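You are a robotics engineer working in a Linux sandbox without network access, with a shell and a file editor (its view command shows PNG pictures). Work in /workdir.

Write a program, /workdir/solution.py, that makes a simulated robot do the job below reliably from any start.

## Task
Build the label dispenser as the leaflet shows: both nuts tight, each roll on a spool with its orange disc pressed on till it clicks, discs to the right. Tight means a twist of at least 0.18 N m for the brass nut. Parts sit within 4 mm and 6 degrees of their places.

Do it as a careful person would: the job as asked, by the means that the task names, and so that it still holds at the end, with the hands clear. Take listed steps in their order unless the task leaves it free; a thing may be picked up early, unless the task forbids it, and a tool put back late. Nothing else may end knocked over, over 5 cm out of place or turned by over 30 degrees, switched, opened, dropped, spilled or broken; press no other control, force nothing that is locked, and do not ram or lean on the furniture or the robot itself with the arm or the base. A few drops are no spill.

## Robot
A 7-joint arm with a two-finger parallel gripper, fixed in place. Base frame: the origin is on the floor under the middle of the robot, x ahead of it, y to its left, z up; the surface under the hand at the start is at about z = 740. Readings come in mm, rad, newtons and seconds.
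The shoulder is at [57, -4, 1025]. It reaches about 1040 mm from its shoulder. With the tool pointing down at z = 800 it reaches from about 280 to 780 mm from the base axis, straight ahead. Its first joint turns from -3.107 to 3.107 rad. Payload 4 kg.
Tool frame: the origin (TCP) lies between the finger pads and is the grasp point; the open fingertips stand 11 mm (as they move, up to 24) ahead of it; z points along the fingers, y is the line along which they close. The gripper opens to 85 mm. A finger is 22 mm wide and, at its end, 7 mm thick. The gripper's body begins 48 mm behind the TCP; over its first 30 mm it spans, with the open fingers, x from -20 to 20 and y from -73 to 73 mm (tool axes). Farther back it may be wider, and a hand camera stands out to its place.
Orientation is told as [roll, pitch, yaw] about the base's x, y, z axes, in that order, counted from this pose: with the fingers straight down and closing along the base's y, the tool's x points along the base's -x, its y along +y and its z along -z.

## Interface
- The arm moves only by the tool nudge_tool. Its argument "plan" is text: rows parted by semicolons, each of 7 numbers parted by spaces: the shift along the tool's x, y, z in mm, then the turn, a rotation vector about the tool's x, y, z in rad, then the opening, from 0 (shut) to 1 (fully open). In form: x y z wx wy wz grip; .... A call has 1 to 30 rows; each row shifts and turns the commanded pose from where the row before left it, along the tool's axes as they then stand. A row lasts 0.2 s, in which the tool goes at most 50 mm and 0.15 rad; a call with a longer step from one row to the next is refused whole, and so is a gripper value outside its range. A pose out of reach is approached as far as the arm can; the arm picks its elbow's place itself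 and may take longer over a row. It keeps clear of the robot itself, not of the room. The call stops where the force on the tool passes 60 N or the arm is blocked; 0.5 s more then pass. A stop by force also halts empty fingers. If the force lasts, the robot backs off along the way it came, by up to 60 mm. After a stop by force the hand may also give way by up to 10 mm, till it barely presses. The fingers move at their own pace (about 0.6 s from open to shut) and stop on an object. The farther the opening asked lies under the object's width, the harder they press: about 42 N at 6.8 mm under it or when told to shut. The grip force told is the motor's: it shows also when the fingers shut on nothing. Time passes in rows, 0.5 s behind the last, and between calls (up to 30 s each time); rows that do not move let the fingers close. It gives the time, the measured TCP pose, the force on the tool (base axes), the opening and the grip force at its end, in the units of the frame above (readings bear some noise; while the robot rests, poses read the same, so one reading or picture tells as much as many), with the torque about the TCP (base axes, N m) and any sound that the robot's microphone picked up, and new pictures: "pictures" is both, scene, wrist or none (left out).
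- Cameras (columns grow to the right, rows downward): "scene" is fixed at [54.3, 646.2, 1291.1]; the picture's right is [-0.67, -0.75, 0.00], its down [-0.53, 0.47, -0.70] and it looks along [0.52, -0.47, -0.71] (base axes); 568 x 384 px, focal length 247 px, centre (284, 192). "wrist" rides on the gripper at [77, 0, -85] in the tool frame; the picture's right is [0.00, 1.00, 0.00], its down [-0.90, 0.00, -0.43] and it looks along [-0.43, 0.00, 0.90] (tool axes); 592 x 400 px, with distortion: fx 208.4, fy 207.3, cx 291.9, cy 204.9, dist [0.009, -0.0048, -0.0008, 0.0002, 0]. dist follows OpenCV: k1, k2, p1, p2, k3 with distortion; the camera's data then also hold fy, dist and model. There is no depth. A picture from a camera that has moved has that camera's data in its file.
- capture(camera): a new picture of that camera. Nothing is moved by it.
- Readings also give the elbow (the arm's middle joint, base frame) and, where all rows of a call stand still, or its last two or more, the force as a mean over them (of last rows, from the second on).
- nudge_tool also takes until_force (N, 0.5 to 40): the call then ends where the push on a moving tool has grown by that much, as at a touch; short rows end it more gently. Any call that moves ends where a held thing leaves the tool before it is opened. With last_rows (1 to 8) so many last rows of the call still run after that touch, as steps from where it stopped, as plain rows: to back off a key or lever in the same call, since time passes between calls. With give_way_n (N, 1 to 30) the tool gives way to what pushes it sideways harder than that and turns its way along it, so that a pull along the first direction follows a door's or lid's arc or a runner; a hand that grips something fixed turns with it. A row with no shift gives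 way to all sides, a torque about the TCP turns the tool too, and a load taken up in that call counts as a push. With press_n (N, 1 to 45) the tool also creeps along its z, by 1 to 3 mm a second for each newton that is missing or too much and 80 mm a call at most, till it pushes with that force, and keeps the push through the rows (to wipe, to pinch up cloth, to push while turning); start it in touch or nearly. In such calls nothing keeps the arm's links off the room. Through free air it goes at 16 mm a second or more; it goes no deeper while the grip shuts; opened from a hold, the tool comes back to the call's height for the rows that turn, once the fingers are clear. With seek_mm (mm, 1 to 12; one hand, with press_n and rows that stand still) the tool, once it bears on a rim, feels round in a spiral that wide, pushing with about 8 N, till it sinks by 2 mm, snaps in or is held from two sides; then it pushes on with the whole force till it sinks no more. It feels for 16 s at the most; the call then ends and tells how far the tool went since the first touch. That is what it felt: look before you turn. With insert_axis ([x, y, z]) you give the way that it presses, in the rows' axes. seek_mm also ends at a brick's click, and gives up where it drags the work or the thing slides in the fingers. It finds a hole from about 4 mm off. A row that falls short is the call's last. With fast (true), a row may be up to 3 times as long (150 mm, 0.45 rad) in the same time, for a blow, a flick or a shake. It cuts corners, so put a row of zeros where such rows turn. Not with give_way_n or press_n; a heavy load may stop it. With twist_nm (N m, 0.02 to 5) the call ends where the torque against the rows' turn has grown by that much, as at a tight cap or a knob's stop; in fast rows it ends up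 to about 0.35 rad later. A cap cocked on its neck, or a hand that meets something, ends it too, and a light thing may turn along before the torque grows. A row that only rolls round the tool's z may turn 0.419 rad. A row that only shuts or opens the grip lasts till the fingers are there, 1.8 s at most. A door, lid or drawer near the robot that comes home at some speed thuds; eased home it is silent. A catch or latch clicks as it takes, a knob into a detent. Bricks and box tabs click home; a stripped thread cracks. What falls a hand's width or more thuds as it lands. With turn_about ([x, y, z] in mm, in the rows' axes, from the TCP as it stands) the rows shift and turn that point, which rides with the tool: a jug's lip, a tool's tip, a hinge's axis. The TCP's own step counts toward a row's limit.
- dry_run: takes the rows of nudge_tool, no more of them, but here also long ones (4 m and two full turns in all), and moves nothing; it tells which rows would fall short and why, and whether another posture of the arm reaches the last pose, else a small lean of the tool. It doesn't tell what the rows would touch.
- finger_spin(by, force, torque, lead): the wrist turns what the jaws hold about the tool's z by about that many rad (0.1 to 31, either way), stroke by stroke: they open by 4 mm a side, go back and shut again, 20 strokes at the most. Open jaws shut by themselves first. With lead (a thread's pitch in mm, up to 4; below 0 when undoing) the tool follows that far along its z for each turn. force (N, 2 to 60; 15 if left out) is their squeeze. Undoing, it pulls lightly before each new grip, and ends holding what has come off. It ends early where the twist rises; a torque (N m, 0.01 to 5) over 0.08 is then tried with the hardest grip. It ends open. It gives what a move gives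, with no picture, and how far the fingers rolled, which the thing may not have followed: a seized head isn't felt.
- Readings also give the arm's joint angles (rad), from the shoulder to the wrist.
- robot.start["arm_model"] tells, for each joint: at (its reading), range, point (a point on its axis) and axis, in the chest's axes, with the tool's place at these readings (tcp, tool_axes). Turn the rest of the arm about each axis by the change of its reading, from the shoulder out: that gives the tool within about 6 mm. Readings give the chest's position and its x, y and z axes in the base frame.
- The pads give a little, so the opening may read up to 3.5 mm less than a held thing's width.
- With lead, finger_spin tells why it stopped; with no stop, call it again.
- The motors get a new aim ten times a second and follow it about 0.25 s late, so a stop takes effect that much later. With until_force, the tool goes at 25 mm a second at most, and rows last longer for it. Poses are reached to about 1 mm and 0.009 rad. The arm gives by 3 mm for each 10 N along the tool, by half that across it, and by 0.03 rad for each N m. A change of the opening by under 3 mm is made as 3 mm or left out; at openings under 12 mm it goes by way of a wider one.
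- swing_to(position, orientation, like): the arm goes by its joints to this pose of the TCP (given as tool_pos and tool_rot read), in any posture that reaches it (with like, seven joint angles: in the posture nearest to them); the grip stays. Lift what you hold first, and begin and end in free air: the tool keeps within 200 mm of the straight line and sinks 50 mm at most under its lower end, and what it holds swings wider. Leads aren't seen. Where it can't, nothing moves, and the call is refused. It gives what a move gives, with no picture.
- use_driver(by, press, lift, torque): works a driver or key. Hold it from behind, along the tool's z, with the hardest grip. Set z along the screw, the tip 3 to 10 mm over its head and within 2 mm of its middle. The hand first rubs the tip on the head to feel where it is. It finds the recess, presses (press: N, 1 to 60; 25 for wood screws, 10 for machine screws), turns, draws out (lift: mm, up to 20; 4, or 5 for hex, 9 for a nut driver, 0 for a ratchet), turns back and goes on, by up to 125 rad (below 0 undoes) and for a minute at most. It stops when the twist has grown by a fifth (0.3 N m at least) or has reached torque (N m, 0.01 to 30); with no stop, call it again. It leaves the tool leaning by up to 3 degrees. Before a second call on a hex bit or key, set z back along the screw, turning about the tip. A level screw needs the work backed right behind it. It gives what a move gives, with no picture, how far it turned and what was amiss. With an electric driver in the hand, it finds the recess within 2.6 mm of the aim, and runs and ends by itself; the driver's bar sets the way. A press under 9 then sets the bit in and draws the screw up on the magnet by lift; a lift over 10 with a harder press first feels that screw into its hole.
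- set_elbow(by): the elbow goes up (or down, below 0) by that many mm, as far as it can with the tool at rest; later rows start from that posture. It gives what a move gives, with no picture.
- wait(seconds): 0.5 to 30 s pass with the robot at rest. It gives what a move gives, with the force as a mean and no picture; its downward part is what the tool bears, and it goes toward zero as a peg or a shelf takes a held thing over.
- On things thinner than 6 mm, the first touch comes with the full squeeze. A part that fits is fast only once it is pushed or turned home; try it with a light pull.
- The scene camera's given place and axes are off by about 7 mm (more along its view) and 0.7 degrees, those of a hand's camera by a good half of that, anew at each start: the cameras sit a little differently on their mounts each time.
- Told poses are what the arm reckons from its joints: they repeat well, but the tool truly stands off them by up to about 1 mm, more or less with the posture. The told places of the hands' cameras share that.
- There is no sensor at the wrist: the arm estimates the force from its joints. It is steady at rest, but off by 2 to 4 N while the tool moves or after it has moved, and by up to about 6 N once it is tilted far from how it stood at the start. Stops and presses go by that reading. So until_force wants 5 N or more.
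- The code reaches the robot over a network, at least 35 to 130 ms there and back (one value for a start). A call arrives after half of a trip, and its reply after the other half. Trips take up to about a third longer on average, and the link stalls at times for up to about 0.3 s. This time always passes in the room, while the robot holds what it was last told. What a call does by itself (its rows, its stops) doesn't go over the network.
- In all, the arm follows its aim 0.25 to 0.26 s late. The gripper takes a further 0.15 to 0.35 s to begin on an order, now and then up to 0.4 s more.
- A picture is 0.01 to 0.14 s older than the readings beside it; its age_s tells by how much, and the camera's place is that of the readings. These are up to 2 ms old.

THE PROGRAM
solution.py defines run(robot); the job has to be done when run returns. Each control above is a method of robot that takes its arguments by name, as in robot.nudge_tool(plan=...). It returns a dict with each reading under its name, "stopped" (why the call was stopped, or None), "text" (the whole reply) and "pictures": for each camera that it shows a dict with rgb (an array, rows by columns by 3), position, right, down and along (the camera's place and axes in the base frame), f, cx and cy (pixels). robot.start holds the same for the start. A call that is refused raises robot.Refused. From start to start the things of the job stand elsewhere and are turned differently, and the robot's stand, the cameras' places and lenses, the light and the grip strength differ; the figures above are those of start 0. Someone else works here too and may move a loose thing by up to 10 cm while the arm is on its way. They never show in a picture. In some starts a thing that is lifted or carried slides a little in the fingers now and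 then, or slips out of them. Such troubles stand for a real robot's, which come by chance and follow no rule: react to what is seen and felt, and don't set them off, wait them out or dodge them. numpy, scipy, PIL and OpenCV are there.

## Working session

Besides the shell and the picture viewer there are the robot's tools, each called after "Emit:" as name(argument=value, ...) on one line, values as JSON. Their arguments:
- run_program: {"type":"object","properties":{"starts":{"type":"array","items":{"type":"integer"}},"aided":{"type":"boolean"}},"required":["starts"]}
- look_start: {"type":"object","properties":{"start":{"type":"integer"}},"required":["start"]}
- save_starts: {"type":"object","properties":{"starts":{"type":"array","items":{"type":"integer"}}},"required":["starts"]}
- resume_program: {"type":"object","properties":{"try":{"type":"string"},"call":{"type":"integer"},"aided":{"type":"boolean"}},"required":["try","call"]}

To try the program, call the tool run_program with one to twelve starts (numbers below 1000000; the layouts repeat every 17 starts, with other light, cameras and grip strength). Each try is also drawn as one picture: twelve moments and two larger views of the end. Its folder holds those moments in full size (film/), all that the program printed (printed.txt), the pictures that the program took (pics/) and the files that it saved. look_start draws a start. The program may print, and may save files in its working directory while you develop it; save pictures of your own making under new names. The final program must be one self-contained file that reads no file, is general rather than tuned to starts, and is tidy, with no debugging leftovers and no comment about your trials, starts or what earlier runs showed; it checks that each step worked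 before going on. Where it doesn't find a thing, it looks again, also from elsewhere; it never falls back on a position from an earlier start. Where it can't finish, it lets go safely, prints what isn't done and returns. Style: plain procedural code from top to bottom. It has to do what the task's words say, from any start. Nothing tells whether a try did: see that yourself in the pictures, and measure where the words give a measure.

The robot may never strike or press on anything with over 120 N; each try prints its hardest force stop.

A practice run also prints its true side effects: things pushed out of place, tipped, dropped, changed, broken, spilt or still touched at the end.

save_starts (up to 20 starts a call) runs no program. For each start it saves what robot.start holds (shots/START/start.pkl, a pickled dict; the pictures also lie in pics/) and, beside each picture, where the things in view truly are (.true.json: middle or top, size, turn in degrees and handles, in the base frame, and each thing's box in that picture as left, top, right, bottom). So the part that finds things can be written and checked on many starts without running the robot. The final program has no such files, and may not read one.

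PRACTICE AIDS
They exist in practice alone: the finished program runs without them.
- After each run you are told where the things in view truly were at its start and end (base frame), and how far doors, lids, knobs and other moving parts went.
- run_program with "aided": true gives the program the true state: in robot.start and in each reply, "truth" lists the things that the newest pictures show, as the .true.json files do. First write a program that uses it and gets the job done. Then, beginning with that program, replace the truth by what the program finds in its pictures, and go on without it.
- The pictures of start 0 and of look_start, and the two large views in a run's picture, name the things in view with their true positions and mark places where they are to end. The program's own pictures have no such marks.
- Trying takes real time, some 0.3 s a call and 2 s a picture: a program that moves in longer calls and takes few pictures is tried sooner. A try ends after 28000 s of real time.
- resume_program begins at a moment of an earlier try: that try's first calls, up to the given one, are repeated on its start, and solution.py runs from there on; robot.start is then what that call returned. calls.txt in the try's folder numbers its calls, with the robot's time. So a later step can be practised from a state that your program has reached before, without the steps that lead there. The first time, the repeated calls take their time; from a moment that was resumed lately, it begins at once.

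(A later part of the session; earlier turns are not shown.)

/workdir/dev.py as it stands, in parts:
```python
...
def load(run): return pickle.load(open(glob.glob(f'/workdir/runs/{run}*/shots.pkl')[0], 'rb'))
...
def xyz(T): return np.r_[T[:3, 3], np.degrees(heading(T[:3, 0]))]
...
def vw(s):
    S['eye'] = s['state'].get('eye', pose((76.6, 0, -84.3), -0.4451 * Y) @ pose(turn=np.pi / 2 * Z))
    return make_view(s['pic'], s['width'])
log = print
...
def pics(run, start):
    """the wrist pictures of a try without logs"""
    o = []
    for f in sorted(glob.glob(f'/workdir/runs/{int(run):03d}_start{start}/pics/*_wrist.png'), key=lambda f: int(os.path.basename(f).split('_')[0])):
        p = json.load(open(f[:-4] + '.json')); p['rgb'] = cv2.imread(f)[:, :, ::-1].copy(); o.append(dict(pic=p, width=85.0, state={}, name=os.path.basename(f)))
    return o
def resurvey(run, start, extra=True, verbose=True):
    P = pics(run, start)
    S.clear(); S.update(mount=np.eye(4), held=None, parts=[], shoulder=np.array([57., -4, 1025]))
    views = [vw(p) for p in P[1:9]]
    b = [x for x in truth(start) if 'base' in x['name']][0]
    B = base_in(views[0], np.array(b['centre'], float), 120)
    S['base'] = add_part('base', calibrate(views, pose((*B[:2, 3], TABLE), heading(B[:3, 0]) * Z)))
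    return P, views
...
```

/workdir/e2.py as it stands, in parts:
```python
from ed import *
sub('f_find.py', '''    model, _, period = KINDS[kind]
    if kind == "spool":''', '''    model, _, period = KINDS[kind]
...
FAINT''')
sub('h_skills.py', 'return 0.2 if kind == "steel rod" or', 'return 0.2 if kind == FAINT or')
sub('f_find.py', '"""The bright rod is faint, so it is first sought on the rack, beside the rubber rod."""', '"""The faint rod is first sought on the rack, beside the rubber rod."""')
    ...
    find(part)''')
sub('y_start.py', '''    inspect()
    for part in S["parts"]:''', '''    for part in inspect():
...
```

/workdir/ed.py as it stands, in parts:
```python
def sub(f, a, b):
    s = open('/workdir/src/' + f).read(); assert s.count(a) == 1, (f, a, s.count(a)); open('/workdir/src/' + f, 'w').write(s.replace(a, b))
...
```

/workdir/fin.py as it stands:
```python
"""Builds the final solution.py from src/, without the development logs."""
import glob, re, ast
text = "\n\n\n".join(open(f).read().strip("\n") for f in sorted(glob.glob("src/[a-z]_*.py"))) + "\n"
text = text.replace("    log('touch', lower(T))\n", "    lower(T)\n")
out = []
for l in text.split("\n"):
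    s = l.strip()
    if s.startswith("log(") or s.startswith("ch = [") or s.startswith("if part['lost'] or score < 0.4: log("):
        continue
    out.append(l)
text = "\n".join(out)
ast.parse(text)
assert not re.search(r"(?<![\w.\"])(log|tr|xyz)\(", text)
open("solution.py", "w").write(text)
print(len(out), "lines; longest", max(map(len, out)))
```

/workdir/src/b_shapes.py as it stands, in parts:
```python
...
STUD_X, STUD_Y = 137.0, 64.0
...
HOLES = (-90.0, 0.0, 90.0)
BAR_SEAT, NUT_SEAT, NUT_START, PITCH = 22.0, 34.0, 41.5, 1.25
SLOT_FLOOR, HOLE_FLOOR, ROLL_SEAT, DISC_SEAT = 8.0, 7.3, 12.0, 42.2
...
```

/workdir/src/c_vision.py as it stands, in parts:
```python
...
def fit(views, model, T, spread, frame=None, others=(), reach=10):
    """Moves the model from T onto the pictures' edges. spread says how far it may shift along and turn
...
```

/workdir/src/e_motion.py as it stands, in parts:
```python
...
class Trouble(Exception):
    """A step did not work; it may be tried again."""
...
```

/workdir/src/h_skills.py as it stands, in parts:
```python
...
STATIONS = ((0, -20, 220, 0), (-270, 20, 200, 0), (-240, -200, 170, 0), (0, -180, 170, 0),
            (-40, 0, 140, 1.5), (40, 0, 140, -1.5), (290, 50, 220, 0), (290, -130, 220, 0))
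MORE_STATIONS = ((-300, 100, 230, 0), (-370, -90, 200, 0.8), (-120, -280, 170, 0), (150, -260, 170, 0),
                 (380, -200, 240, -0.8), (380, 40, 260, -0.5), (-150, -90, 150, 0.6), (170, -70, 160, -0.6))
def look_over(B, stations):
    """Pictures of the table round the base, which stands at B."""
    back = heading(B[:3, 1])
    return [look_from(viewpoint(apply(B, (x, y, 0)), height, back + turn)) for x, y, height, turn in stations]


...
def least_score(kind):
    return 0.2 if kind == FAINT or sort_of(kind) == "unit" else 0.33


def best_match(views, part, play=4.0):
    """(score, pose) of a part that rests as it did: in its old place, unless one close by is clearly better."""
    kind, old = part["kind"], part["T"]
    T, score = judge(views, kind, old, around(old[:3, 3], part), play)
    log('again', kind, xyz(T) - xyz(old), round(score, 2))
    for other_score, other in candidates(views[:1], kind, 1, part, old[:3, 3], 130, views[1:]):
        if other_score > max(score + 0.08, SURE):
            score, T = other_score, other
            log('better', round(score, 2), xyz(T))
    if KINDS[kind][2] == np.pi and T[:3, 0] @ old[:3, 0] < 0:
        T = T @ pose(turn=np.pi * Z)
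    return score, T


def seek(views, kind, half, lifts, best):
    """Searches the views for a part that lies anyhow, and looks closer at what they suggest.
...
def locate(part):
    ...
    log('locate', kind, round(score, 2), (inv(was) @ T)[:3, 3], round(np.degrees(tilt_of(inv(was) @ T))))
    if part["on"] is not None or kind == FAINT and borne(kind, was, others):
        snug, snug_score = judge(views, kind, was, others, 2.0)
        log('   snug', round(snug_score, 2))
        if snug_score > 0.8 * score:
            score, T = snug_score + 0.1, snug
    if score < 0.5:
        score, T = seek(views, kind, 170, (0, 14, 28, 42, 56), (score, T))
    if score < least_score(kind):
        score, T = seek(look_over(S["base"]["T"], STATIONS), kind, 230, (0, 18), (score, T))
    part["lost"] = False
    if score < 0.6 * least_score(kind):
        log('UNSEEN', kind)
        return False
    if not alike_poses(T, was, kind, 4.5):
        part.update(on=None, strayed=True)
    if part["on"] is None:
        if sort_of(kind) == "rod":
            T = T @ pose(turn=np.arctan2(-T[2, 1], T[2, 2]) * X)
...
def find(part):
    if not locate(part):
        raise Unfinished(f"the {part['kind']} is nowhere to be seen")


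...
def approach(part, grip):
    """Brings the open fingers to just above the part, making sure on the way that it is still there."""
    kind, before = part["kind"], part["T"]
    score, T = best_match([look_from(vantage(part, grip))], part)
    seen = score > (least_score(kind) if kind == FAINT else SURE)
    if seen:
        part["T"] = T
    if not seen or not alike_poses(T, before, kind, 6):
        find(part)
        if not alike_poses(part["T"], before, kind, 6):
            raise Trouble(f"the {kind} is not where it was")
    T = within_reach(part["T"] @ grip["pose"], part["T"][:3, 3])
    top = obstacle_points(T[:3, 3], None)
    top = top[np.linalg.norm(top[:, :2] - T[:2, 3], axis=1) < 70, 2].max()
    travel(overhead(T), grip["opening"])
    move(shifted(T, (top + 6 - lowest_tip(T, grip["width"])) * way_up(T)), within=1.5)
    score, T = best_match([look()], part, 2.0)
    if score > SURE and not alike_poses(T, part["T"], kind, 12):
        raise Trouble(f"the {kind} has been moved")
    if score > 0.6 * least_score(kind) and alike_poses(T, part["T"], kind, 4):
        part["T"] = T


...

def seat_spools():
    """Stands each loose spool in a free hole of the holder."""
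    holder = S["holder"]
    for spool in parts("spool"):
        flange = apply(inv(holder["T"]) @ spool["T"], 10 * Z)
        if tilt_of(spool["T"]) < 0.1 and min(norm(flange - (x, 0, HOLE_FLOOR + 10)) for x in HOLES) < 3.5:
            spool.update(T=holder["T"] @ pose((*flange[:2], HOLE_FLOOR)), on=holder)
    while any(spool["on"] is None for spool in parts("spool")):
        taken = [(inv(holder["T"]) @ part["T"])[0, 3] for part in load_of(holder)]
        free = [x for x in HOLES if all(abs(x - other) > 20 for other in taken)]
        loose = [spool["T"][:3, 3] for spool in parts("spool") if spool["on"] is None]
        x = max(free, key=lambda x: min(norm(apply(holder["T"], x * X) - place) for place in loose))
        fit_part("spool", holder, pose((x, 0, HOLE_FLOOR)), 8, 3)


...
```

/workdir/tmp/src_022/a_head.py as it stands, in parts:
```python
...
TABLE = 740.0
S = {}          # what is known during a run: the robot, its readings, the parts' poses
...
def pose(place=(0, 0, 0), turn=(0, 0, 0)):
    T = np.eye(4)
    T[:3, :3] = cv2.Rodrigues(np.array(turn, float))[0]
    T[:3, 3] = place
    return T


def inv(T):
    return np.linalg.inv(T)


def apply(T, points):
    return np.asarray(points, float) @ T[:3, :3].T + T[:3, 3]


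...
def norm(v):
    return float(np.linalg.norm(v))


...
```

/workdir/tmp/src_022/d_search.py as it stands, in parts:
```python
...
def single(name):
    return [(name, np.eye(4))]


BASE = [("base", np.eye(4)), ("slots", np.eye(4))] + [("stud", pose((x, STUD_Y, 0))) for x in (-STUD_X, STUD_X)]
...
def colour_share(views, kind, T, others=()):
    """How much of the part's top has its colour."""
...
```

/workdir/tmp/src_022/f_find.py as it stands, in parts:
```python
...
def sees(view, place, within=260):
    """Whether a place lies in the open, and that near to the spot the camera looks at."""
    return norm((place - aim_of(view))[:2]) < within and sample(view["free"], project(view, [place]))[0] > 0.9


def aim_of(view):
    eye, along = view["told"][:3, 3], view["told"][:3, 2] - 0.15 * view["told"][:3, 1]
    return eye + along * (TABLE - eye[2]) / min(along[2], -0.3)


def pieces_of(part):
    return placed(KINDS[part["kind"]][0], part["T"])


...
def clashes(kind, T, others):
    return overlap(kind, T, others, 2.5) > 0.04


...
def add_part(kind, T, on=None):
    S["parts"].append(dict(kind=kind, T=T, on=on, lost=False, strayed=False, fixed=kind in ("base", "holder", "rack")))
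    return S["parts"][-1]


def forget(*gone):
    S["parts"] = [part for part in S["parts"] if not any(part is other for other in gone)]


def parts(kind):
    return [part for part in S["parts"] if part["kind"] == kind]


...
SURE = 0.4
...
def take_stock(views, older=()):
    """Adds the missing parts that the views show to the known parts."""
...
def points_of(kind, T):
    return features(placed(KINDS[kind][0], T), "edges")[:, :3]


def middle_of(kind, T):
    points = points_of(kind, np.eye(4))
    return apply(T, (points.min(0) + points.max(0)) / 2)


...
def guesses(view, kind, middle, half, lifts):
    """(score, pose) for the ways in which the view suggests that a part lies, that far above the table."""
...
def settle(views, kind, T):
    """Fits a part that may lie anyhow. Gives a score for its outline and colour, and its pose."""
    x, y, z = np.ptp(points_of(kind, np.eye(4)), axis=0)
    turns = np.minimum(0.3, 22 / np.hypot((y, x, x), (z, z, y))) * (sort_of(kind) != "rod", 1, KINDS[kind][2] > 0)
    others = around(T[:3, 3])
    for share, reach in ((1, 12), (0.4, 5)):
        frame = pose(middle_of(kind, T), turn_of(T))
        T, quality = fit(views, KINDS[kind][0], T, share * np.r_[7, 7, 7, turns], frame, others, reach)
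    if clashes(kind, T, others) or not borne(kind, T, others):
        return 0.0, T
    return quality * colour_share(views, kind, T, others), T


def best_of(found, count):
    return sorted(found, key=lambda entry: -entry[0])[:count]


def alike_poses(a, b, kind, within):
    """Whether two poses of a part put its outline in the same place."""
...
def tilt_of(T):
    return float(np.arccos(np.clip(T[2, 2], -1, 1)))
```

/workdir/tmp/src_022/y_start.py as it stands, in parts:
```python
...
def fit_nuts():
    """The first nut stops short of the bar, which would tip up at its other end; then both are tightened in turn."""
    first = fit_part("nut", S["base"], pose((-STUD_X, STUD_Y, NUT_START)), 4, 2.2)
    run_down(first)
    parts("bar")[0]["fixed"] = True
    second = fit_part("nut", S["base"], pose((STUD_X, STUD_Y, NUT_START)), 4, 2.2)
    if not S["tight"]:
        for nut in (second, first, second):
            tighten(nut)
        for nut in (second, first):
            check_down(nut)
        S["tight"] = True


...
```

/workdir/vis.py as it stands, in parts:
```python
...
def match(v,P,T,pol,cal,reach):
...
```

View /workdir/tmp/a.png

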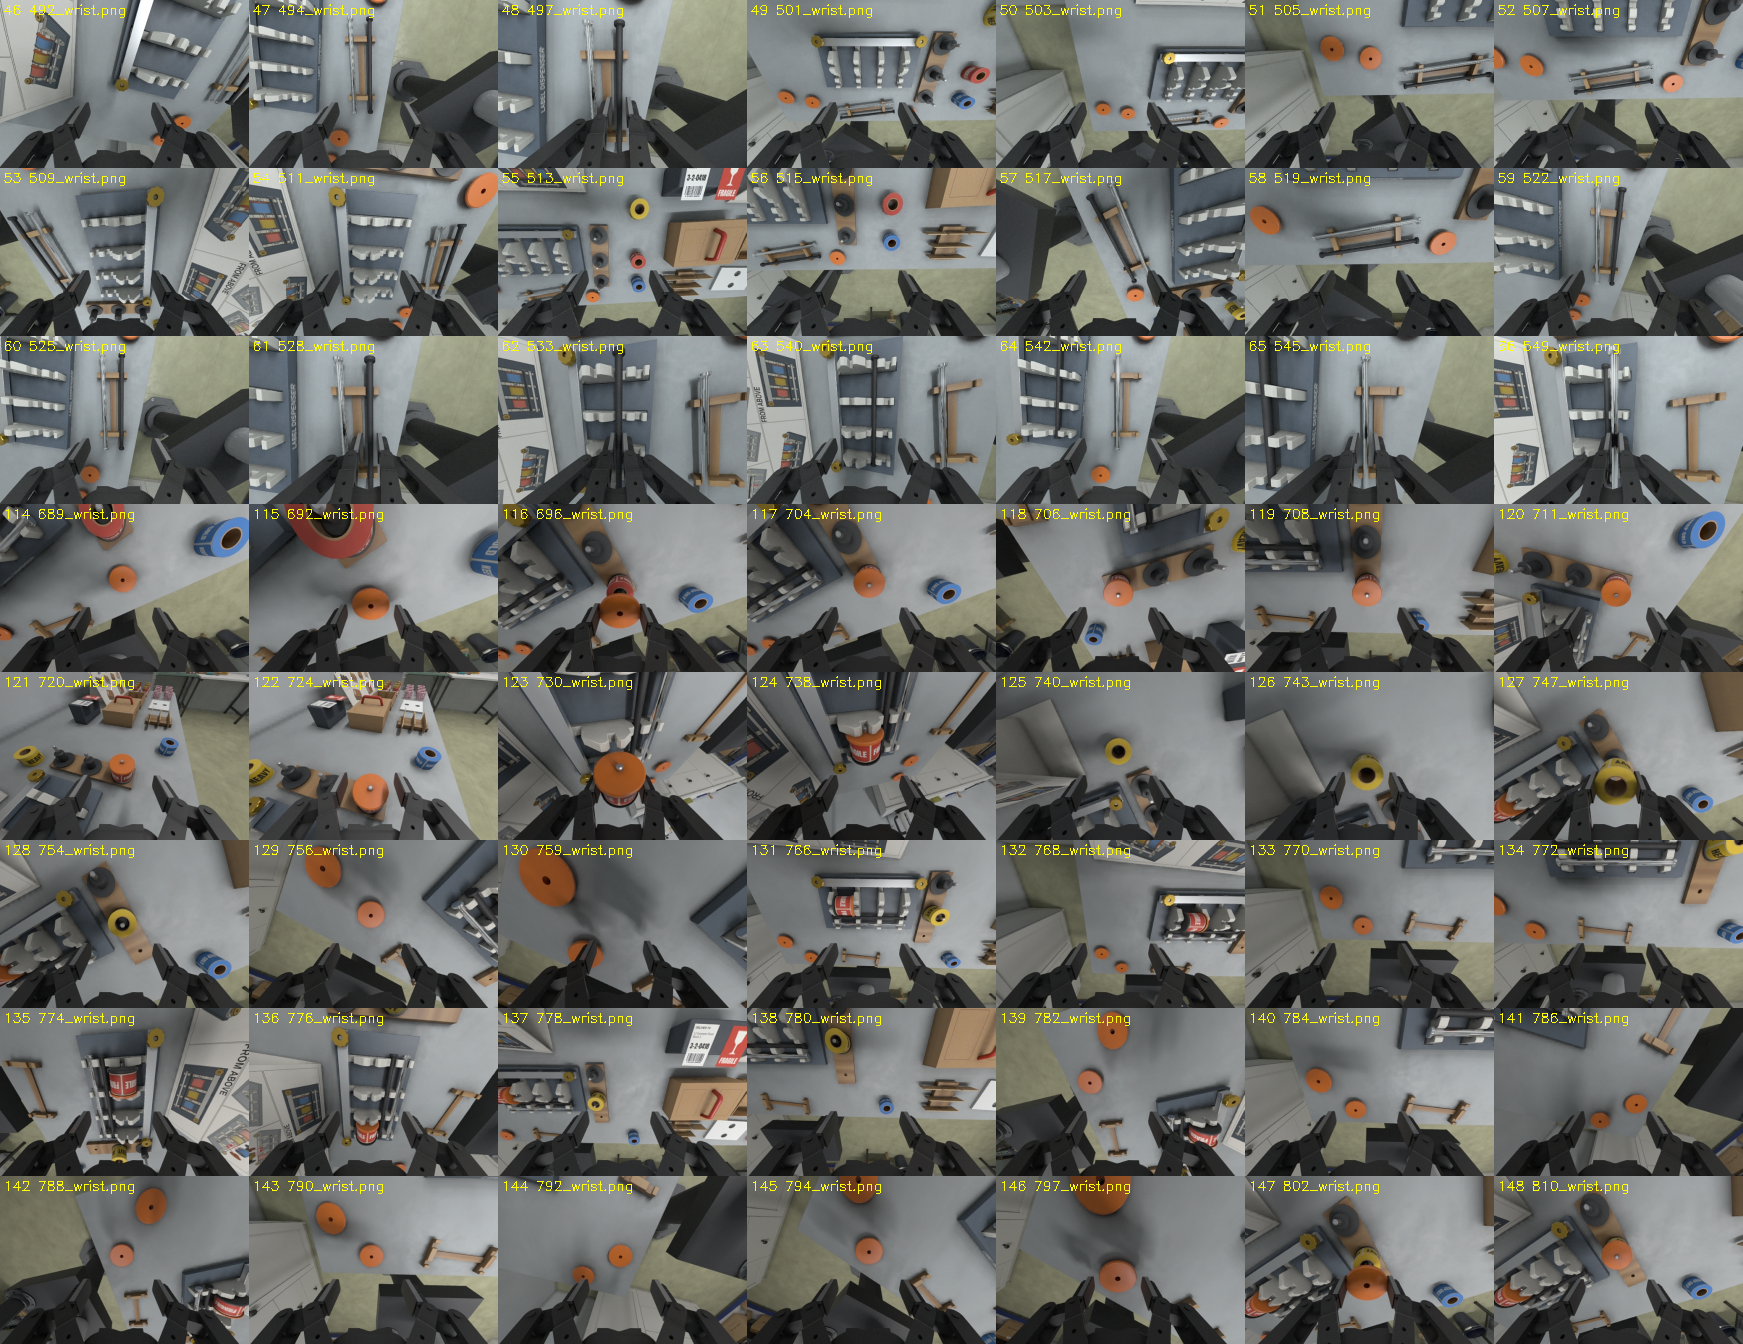

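```bash
cd /workdir && python - <<'EOF'
import glob, re, numpy as np, collections
D=collections.defaultdict(list)
for f in sorted(glob.glob('runs/02[0-2]_start*/log.txt')+glob.glob('runs/01[5-9]_start*/log.txt')):
    L=open(f).read().split('\n')
    for i,l in enumerate(L):
        if re.match(r'#\d+ \S*approach>look PIC',l):
            m=re.match(r'again (.*?) \[.*\] ([\d.]+)',L[i+1])
            if not m: continue
            nxt=[x for x in L[i+2:i+14] if not x.startswith('#')][:2]
            D[m.group(1).split()[-1] if 'rod' not in m.group(1) else m.group(1)].append((float(m.group(2)),f[5:16],' / '.join(x[:40] for x in nxt)))
for k,v in D.items():
    v.sort(); print(k,len(v),np.percentile([x[0] for x in v],[5,25,50]).round(2))
    for x in v[:4]:
        if x[0]<0.33: print('    ',x)
EOF
cat > t41.py <<'EOF'
from dev import *
import sys, pickle
P, views = resurvey(23, 103); 
import dev; dev.log = lambda *a: None
take_stock(views); dev.log = print
rod = parts('rubber rod')[0]
for i, w in ((47, 85), (48, 20)):
    P[i]['width'] = w
    s, T = best_match([vw(P[i])], rod, 2.0); print(s, xyz(T), xyz(rod['T']), xyz(parts('steel rod')[0]['T']))
EOF
python t41.py
```

```text
plate 148 [0.54 0.66 0.69]
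     (0.14, '017_start26', 'sought 0.23 [ 689.9  -389.15  740.     9 / TROUBLE the plate is not where it was')
     (0.15, '017_start26', 'sought 0.25 [ 690.72 -402.2   740.     9 / TROUBLE the plate is not where it was')
     (0.16, '017_start26', 'sought 0.16 [ 691.92 -406.64  740.     8 / TROUBLE the plate is not where it was')
     (0.23, '017_start26', 'sought 0.23 [ 656.45 -468.59  740.       / TROUBLE the plate is not where it was')
bar 31 [0.81 0.87 0.89]
nut 74 [0.28 0.56 0.62]
     (0.0, '017_start18', 'sought 0.62 [101.64 448.3  740.     0.   / take nut [101.64 448.3  740.     0.  ] c')
     (0.0, '021_start42', 'better 0.66 [119.36 388.15 740.     0.   / TROUBLE the nut has been moved')
     (0.0, '021_start46', 'better 0.52 [-18.96 601.54 740.     0.   / TROUBLE the nut has been moved')
     (0.14, '017_start18', 'sought 0.55 [144.29 513.62 740.     0.   / take nut [144.29 513.62 740.     0.  ] c')
rubber rod 27 [0.55 0.64 0.66]
steel rod 27 [0.31 0.36 0.4 ]
     (0.29, '021_start43', 'width 10.0 /    in hand steel rod [-0.29  0.11 -0.  ]')
     (0.31, '022_start45', 'width 9.9 /    in hand steel rod [ 0.16  0.11 -0.  ]')
     (0.31, '022_start49', 'width 9.9 /    in hand steel rod [-0.06 -0.44  0.  ]')
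     (0.31, '022_start50', 'width 9.9 /    in hand steel rod [ 0.54 -0.11 -0.  ]')
roll 77 [0.51 0.65 0.74]
disc 78 [0.51 0.59 0.64]
     (0.0, '021_start37', 'better 0.67 [215.04 525.6  740.     0.   / TROUBLE the disc has been moved')
     (0.0, '021_start48', 'better 0.6 [117.4  497.78 740.     0.  ] / TROUBLE the disc has been moved')
spool 20 [0.4  0.54 0.57]
unit 73 [0.51 0.55 0.58]
again rubber rod [0.18 0.5  0.   0.08] 0.71
0.7065996483190735 [352.48 221.77 757.   143.55] [352.3  221.27 757.   143.47] [378.59 256.88 757.   143.51]
again rubber rod [-0.46  0.43  0.    0.12] 0.69
better 0.79 [459.51 294.35 757.   134.01]
0.7922175554128794 [459.51 294.35 757.   134.01] [352.3  221.27 757.   143.47] [378.59 256.88 757.   143.51]
```

```bash
cd /workdir && cat > t42.py <<'EOF'
from dev import *
import dev
P, views = resurvey(23, 109)
B = S['base']['T']
for idx in ((32, 33), (83, 84), (88, 89)):
    vs = [vw(P[i]) for i in idx]
    Bs, q = fit(vs, BASE, B, (3, 3, 0, 0, 0, 0.01))
    x = STUD_X if idx[0] == 88 else -STUD_X
    T, q = fit(vs, single('nut'), Bs @ pose((x, STUD_Y, NUT_START)), (3, 3, 5, 0.1, 0.1, 0), reach=10)
    print(idx, (inv(Bs) @ T)[:3, 3], np.degrees(tilt_of(T)), q)
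EOF
python t42.py; sed -n '112,124p' runs/023_start109/calls.txt | tr '\n' ';'; grep -h -B3 "^confirm nut" runs/02[12]*/log.txt | grep -v '^#\|^--\|follow' | head -0; for f in runs/02[12]*/log.txt; do grep -v '^#' $f | awk '/^take nut/{p=1;s=""} p&&/^(seated|pushed|sought)/{s=s" "$1" "$2} p&&/^confirm nut/{print s; p=0}'; done | tr '\n' ';'
```

```text
(32, 33) [-138.11   65.48   43.83] 2.246650736527406 0.6379310344827587
(83, 84) [-137.98   64.     41.99] 0.5913350756761163 0.6752136752136753
(88, 89) [136.56  64.43  41.01] 2.4154751126943714 0.6896551724137931
112 204.2 s nudge_tool;113 205.4 s nudge_tool;114 210.4 s nudge_tool;115 211.9 s set_elbow;116 212.0 s capture;117 213.6 s nudge_tool;118 214.4 s nudge_tool;119 216.2 s nudge_tool;120 217.8 s nudge_tool;121 219.0 s nudge_tool;122 219.9 s nudge_tool;123 221.3 s nudge_tool;124 221.3 s capture; seated -0.5; seated 0.07; seated -0.2; seated -0.23; seated -0.3; seated -0.8; seated -0.05; seated 1.85; seated -0.0; seated -0.2; seated -0.2; seated -0.1; seated -0.6; seated -0.5; seated 3.2 pushed -0.1; seated 0.11; seated -0.09; seated -0.21; seated -0.0; seated -0.8; seated -0.16; seated -0.03; seated -0.3; seated -0.15; seated 0.1; seated -0.72; seated 0.03; seated -0.16; seated -0.0; seated -0.07; seated -0.8; seated -0.56; seated -0.5; seated -0.5; seated 3.2 pushed 2.4 sought -1.4; seated 3.1 pushed 2.7 sought -1.2; seated -0.1; seated -0.9; seated -1.0; seated -0.7; seated 2.2 sought -1.7; seated -0.38; seated -0.01; seated -0.47; seated 0.03; seated -0.8; seated -0.25; seated -0.44;
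```

```bash
cd /workdir && cat > t43.py <<'EOF'
from dev import *
import dev
P, views = resurvey(23, 109)
B = S['base']['T']
for idx, where in (((42, 43, 44), None), ((45, 46, 47), None), ((77, 78, 79), None), ((72, 73, 74), None)):
    vs = [vw(P[i]) for i in idx]
    g = best_of([x for v in vs for x in guesses(v, 'nut', aim_of(v), 90, (0,))], 8)
    s, T = best_of([settle(vs, 'nut', T) for _, T in g], 1)[0]
    m = middle_of('nut', T)
    for k in range(3):
        s2, T2 = settle(vs, 'nut', T @ pose(14.8 * Z, np.pi * X))
        print(idx, round(s, 2), middle_of('nut', T), round(np.degrees(tilt_of(T))), '|', round(s2, 2), middle_of('nut', T2), round(np.degrees(tilt_of(T2))))
        s, T = s2, T2
EOF
python t43.py
```

```text
(42, 43, 44) 0.64 [647.89 148.84 744.73] 9 | 0.56 [647.33 149.41 747.75] 172
(42, 43, 44) 0.56 [647.33 149.41 747.75] 172 | 0.63 [647.88 148.77 744.83] 9
(42, 43, 44) 0.63 [647.88 148.77 744.83] 9 | 0.56 [647.37 149.42 748.09] 170
(45, 46, 47) 0.69 [647.41 148.47 744.94] 8 | 0.63 [647.09 149.56 746.43] 179
(45, 46, 47) 0.63 [647.09 149.56 746.43] 179 | 0.69 [647.44 148.5  744.97] 8
(45, 46, 47) 0.69 [647.44 148.5  744.97] 8 | 0.63 [647.09 149.57 746.45] 179
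(77, 78, 79) 0.72 [510.53 309.33 747.18] 3 | 0.44 [510.25 308.82 749.78] 177
(77, 78, 79) 0.44 [510.25 308.82 749.78] 177 | 0.72 [510.53 309.31 747.17] 3
(77, 78, 79) 0.72 [510.53 309.31 747.17] 3 | 0.44 [510.27 308.85 749.85] 177
(72, 73, 74) 0.36 [511.06 296.27 754.39] 91 | 0.5 [509.76 291.76 754.23] 92
(72, 73, 74) 0.5 [509.76 291.76 754.23] 92 | 0.35 [511.12 296.26 754.35] 91
(72, 73, 74) 0.35 [511.12 296.26 754.35] 91 | 0.53 [509.63 291.73 754.44] 92
```

```bash
cd /workdir && cat > tmp/e.py <<'EOF'
from ed import *
sub('f_find.py', '''    return quality * colour_share(views, kind, T, others), T
''', '''    sunk = max(TABLE - 1 - points_of(kind, T)[:, 2].min(), 0)
    return quality * colour_share(views, kind, T, others) * (1 - 0.08 * sunk), T
''')
sub('h_skills.py', '''    """(score, pose) of a part that rests as it did: in its old place, unless one close by is clearly better."""''',
 '''    """(score, pose) of a part that rests as it did: in its old place, unless it is clearly shifted or gone."""''')
sub('h_skills.py', '''        if other_score > max(score + 0.08, SURE):
''', '''        if other_score > max(score + 0.08, SURE) and (score < least_score(kind) or clashes(kind, other, pieces_of(part))):
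''')
sub('h_skills.py', '''    if score > SURE and not alike_poses(T, part["T"], kind, 12):
        raise Trouble(f"the {kind} has been moved")
''', '''    if score < 0.1 or score > SURE and not alike_poses(T, part["T"], kind, 12):
        S["failed"].append(part["T"] @ grip["pose"])
        raise Trouble(f"the {kind} is no longer under the fingers")
''')
sub('h_skills.py', '''def seat_spools():
    """Stands each loose spool in a free hole of the holder."""
    holder = S["holder"]
    for spool in parts("spool"):
        flange = apply(inv(holder["T"]) @ spool["T"], 10 * Z)
        if tilt_of(spool["T"]) < 0.1 and min(norm(flange - (x, 0, HOLE_FLOOR + 10)) for x in HOLES) < 3.5:
            spool.update(T=holder["T"] @ pose((*flange[:2], HOLE_FLOOR)), on=holder)
''', '''def note_seated(spool):
    """Tells whether a spool stands in a hole of the holder, and if so notes it there."""
    holder = S["holder"]
    flange = apply(inv(holder["T"]) @ spool["T"], 10 * Z)
    if tilt_of(spool["T"]) < 0.1 and min(norm(flange - (x, 0, HOLE_FLOOR + 10)) for x in HOLES) < 3.5:
        spool.update(T=holder["T"] @ pose((*flange[:2], HOLE_FLOOR)), on=holder)
    return spool["on"] is holder


def seat_spools():
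    """Stands each loose spool in a free hole of the holder."""
    holder = S["holder"]
    for spool in parts("spool"):
        if not note_seated(spool):
            find(spool)
            note_seated(spool)
''')
sub('y_start.py', '(-STUD_X, STUD_Y, NUT_START)), 4, 2.2)', '(-STUD_X, STUD_Y, NUT_START)), 4, 1)')
sub('y_start.py', '((STUD_X, STUD_Y, NUT_START)), 4, 2.2)', '((STUD_X, STUD_Y, NUT_START)), 4, 1)')
EOF
PYTHONPATH=. python tmp/e.py && python t43.py | sed -n '1p;4p;7p' && python t41.py | tail -3; python fin.py; python lint.py
```

```text
(42, 43, 44) 0.55 [647.37 149.43 747.66] 172 | 0.48 [647.86 148.74 744.81] 9
(45, 46, 47) 0.63 [647.07 149.57 746.42] 180 | 0.52 [647.4  148.53 744.92] 8
(77, 78, 79) 0.72 [510.53 309.33 747.18] 3 | 0.44 [510.25 308.82 749.78] 177
0.7065996483190735 [352.48 221.77 757.   143.55] [352.3  221.27 757.   143.47] [378.59 256.88 757.   143.51]
again rubber rod [-0.46  0.43  0.    0.12] 0.69
0.6921332642272279 [351.84 221.7  757.   143.59] [352.3  221.27 757.   143.47] [378.59 256.88 757.   143.51]
1798 lines; longest 122
unused def run
UNDEFINED in forget {'gone'}
1250 122         if other_score > max(score + 0.08, SURE) and (score < least_score(kind) or clashes(kind, other, pieces_of(part))):
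```

```bash
cd /workdir && cat > tmp/e.py <<'EOF'
from ed import *
sub('h_skills.py', '''        if other_score > max(score + 0.08, SURE) and (score < least_score(kind) or clashes(kind, other, pieces_of(part))):
''', '''        explains = score < least_score(kind) or clashes(kind, other, pieces_of(part))
        if explains and other_score > max(score + 0.08, SURE):
''')
EOF
PYTHONPATH=. python tmp/e.py; cat > t44.py <<'EOF'
from dev import *
import sys, pickle
st = 106
P = pics(23, st); S.clear(); S.update(pickle.load(open(f'tmp/S{st}.pkl', 'rb')))
views = [vw(P[i]) for i in (84, 85, 86)]
forget(*[p for p in parts('spool') if p['T'][1, 3] < 150]); add_part('spool', pose((590, 171, 747.3)))
tries = best_of([g for v in views for g in guesses(v, 'spool', aim_of(v), 170, (0, 14, 28, 42, 56))], 16)
for s0, T0 in tries:
    s, T = settle([v for v in views if sees(v, middle_of('spool', T0))], 'spool', T0)
    print(round(s0, 2), T0[:3, 3], round(np.degrees(tilt_of(T0))), '->', round(s, 2), T[:3, 3], round(np.degrees(tilt_of(T))))
EOF
python t44.py
```

```text
0.49 [530.95 101.21 755.18] 17 -> 0.64 [528.37 105.89 747.14] 0
0.47 [576.52 172.04 769.18] 17 -> 0.0 [593.3  170.93 756.75] 28
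0.43 [525.26 109.98 755.18] 17 -> 0.61 [528.35 105.87 747.14] 0
0.42 [537.2  116.65 769.18] 17 -> 0.0 [539.16 114.77 774.92] 14
0.41 [537.6  102.21 769.18] 17 -> 0.61 [528.37 105.9  747.1 ] 0
0.41 [533.2  112.65 755.18] 17 -> 0.0 [526.03 103.4  745.02] 16
0.39 [523.26 113.98 769.18] 17 -> 0.16 [530.5  105.96 764.5 ] 25
0.38 [568.52 174.04 783.18] 17 -> 0.14 [561.04 172.7  790.2 ] 16
0.38 [549.09 204.93 782.99] 90 -> 0.0 [554.52 205.48 777.68] 80
0.38 [519.91 177.43 796.99] 90 -> 0.27 [515.51 175.26 795.84] 99
0.36 [515.96 161.   768.99] 90 -> 0.0 [519.26 164.45 769.36] 85
0.36 [545.08 204.92 796.99] 90 -> 0.2 [549.37 204.68 795.03] 80
0.36 [515.91 177.43 782.99] 90 -> 0.27 [515.72 173.41 788.24] 99
0.36 [523.96 149.   796.99] 90 -> 0.15 [526.74 153.97 792.07] 85
0.36 [595.86 150.84 783.18] 17 -> 0.0 [596.27 156.46 776.66] 10
0.35 [483.91 235.43 782.99] 90 -> 0.42 [483.93 233.02 787.99] 93
```

```bash
cd /workdir && cat > tmp/e.py <<'EOF'
from ed import *
sub('h_skills.py', '''    if score < least_score(kind):
        score, T = seek(look_over(S["base"]["T"], STATIONS), kind, 230, (0, 18), (score, T))
''', '''    for stations in (STATIONS, MORE_STATIONS):
        if score < least_score(kind):
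            score, T = seek(look_over(S["base"]["T"], stations), kind, 230, (0, 18), (score, T))
''')
EOF
PYTHONPATH=. python tmp/e.py; python fin.py; python lint.py; cp solution.py tmp/final_024.py; ./mk.sh
```

```text
1800 lines; longest 119
unused def run
UNDEFINED in forget {'gone'}
1879 solution.py
```

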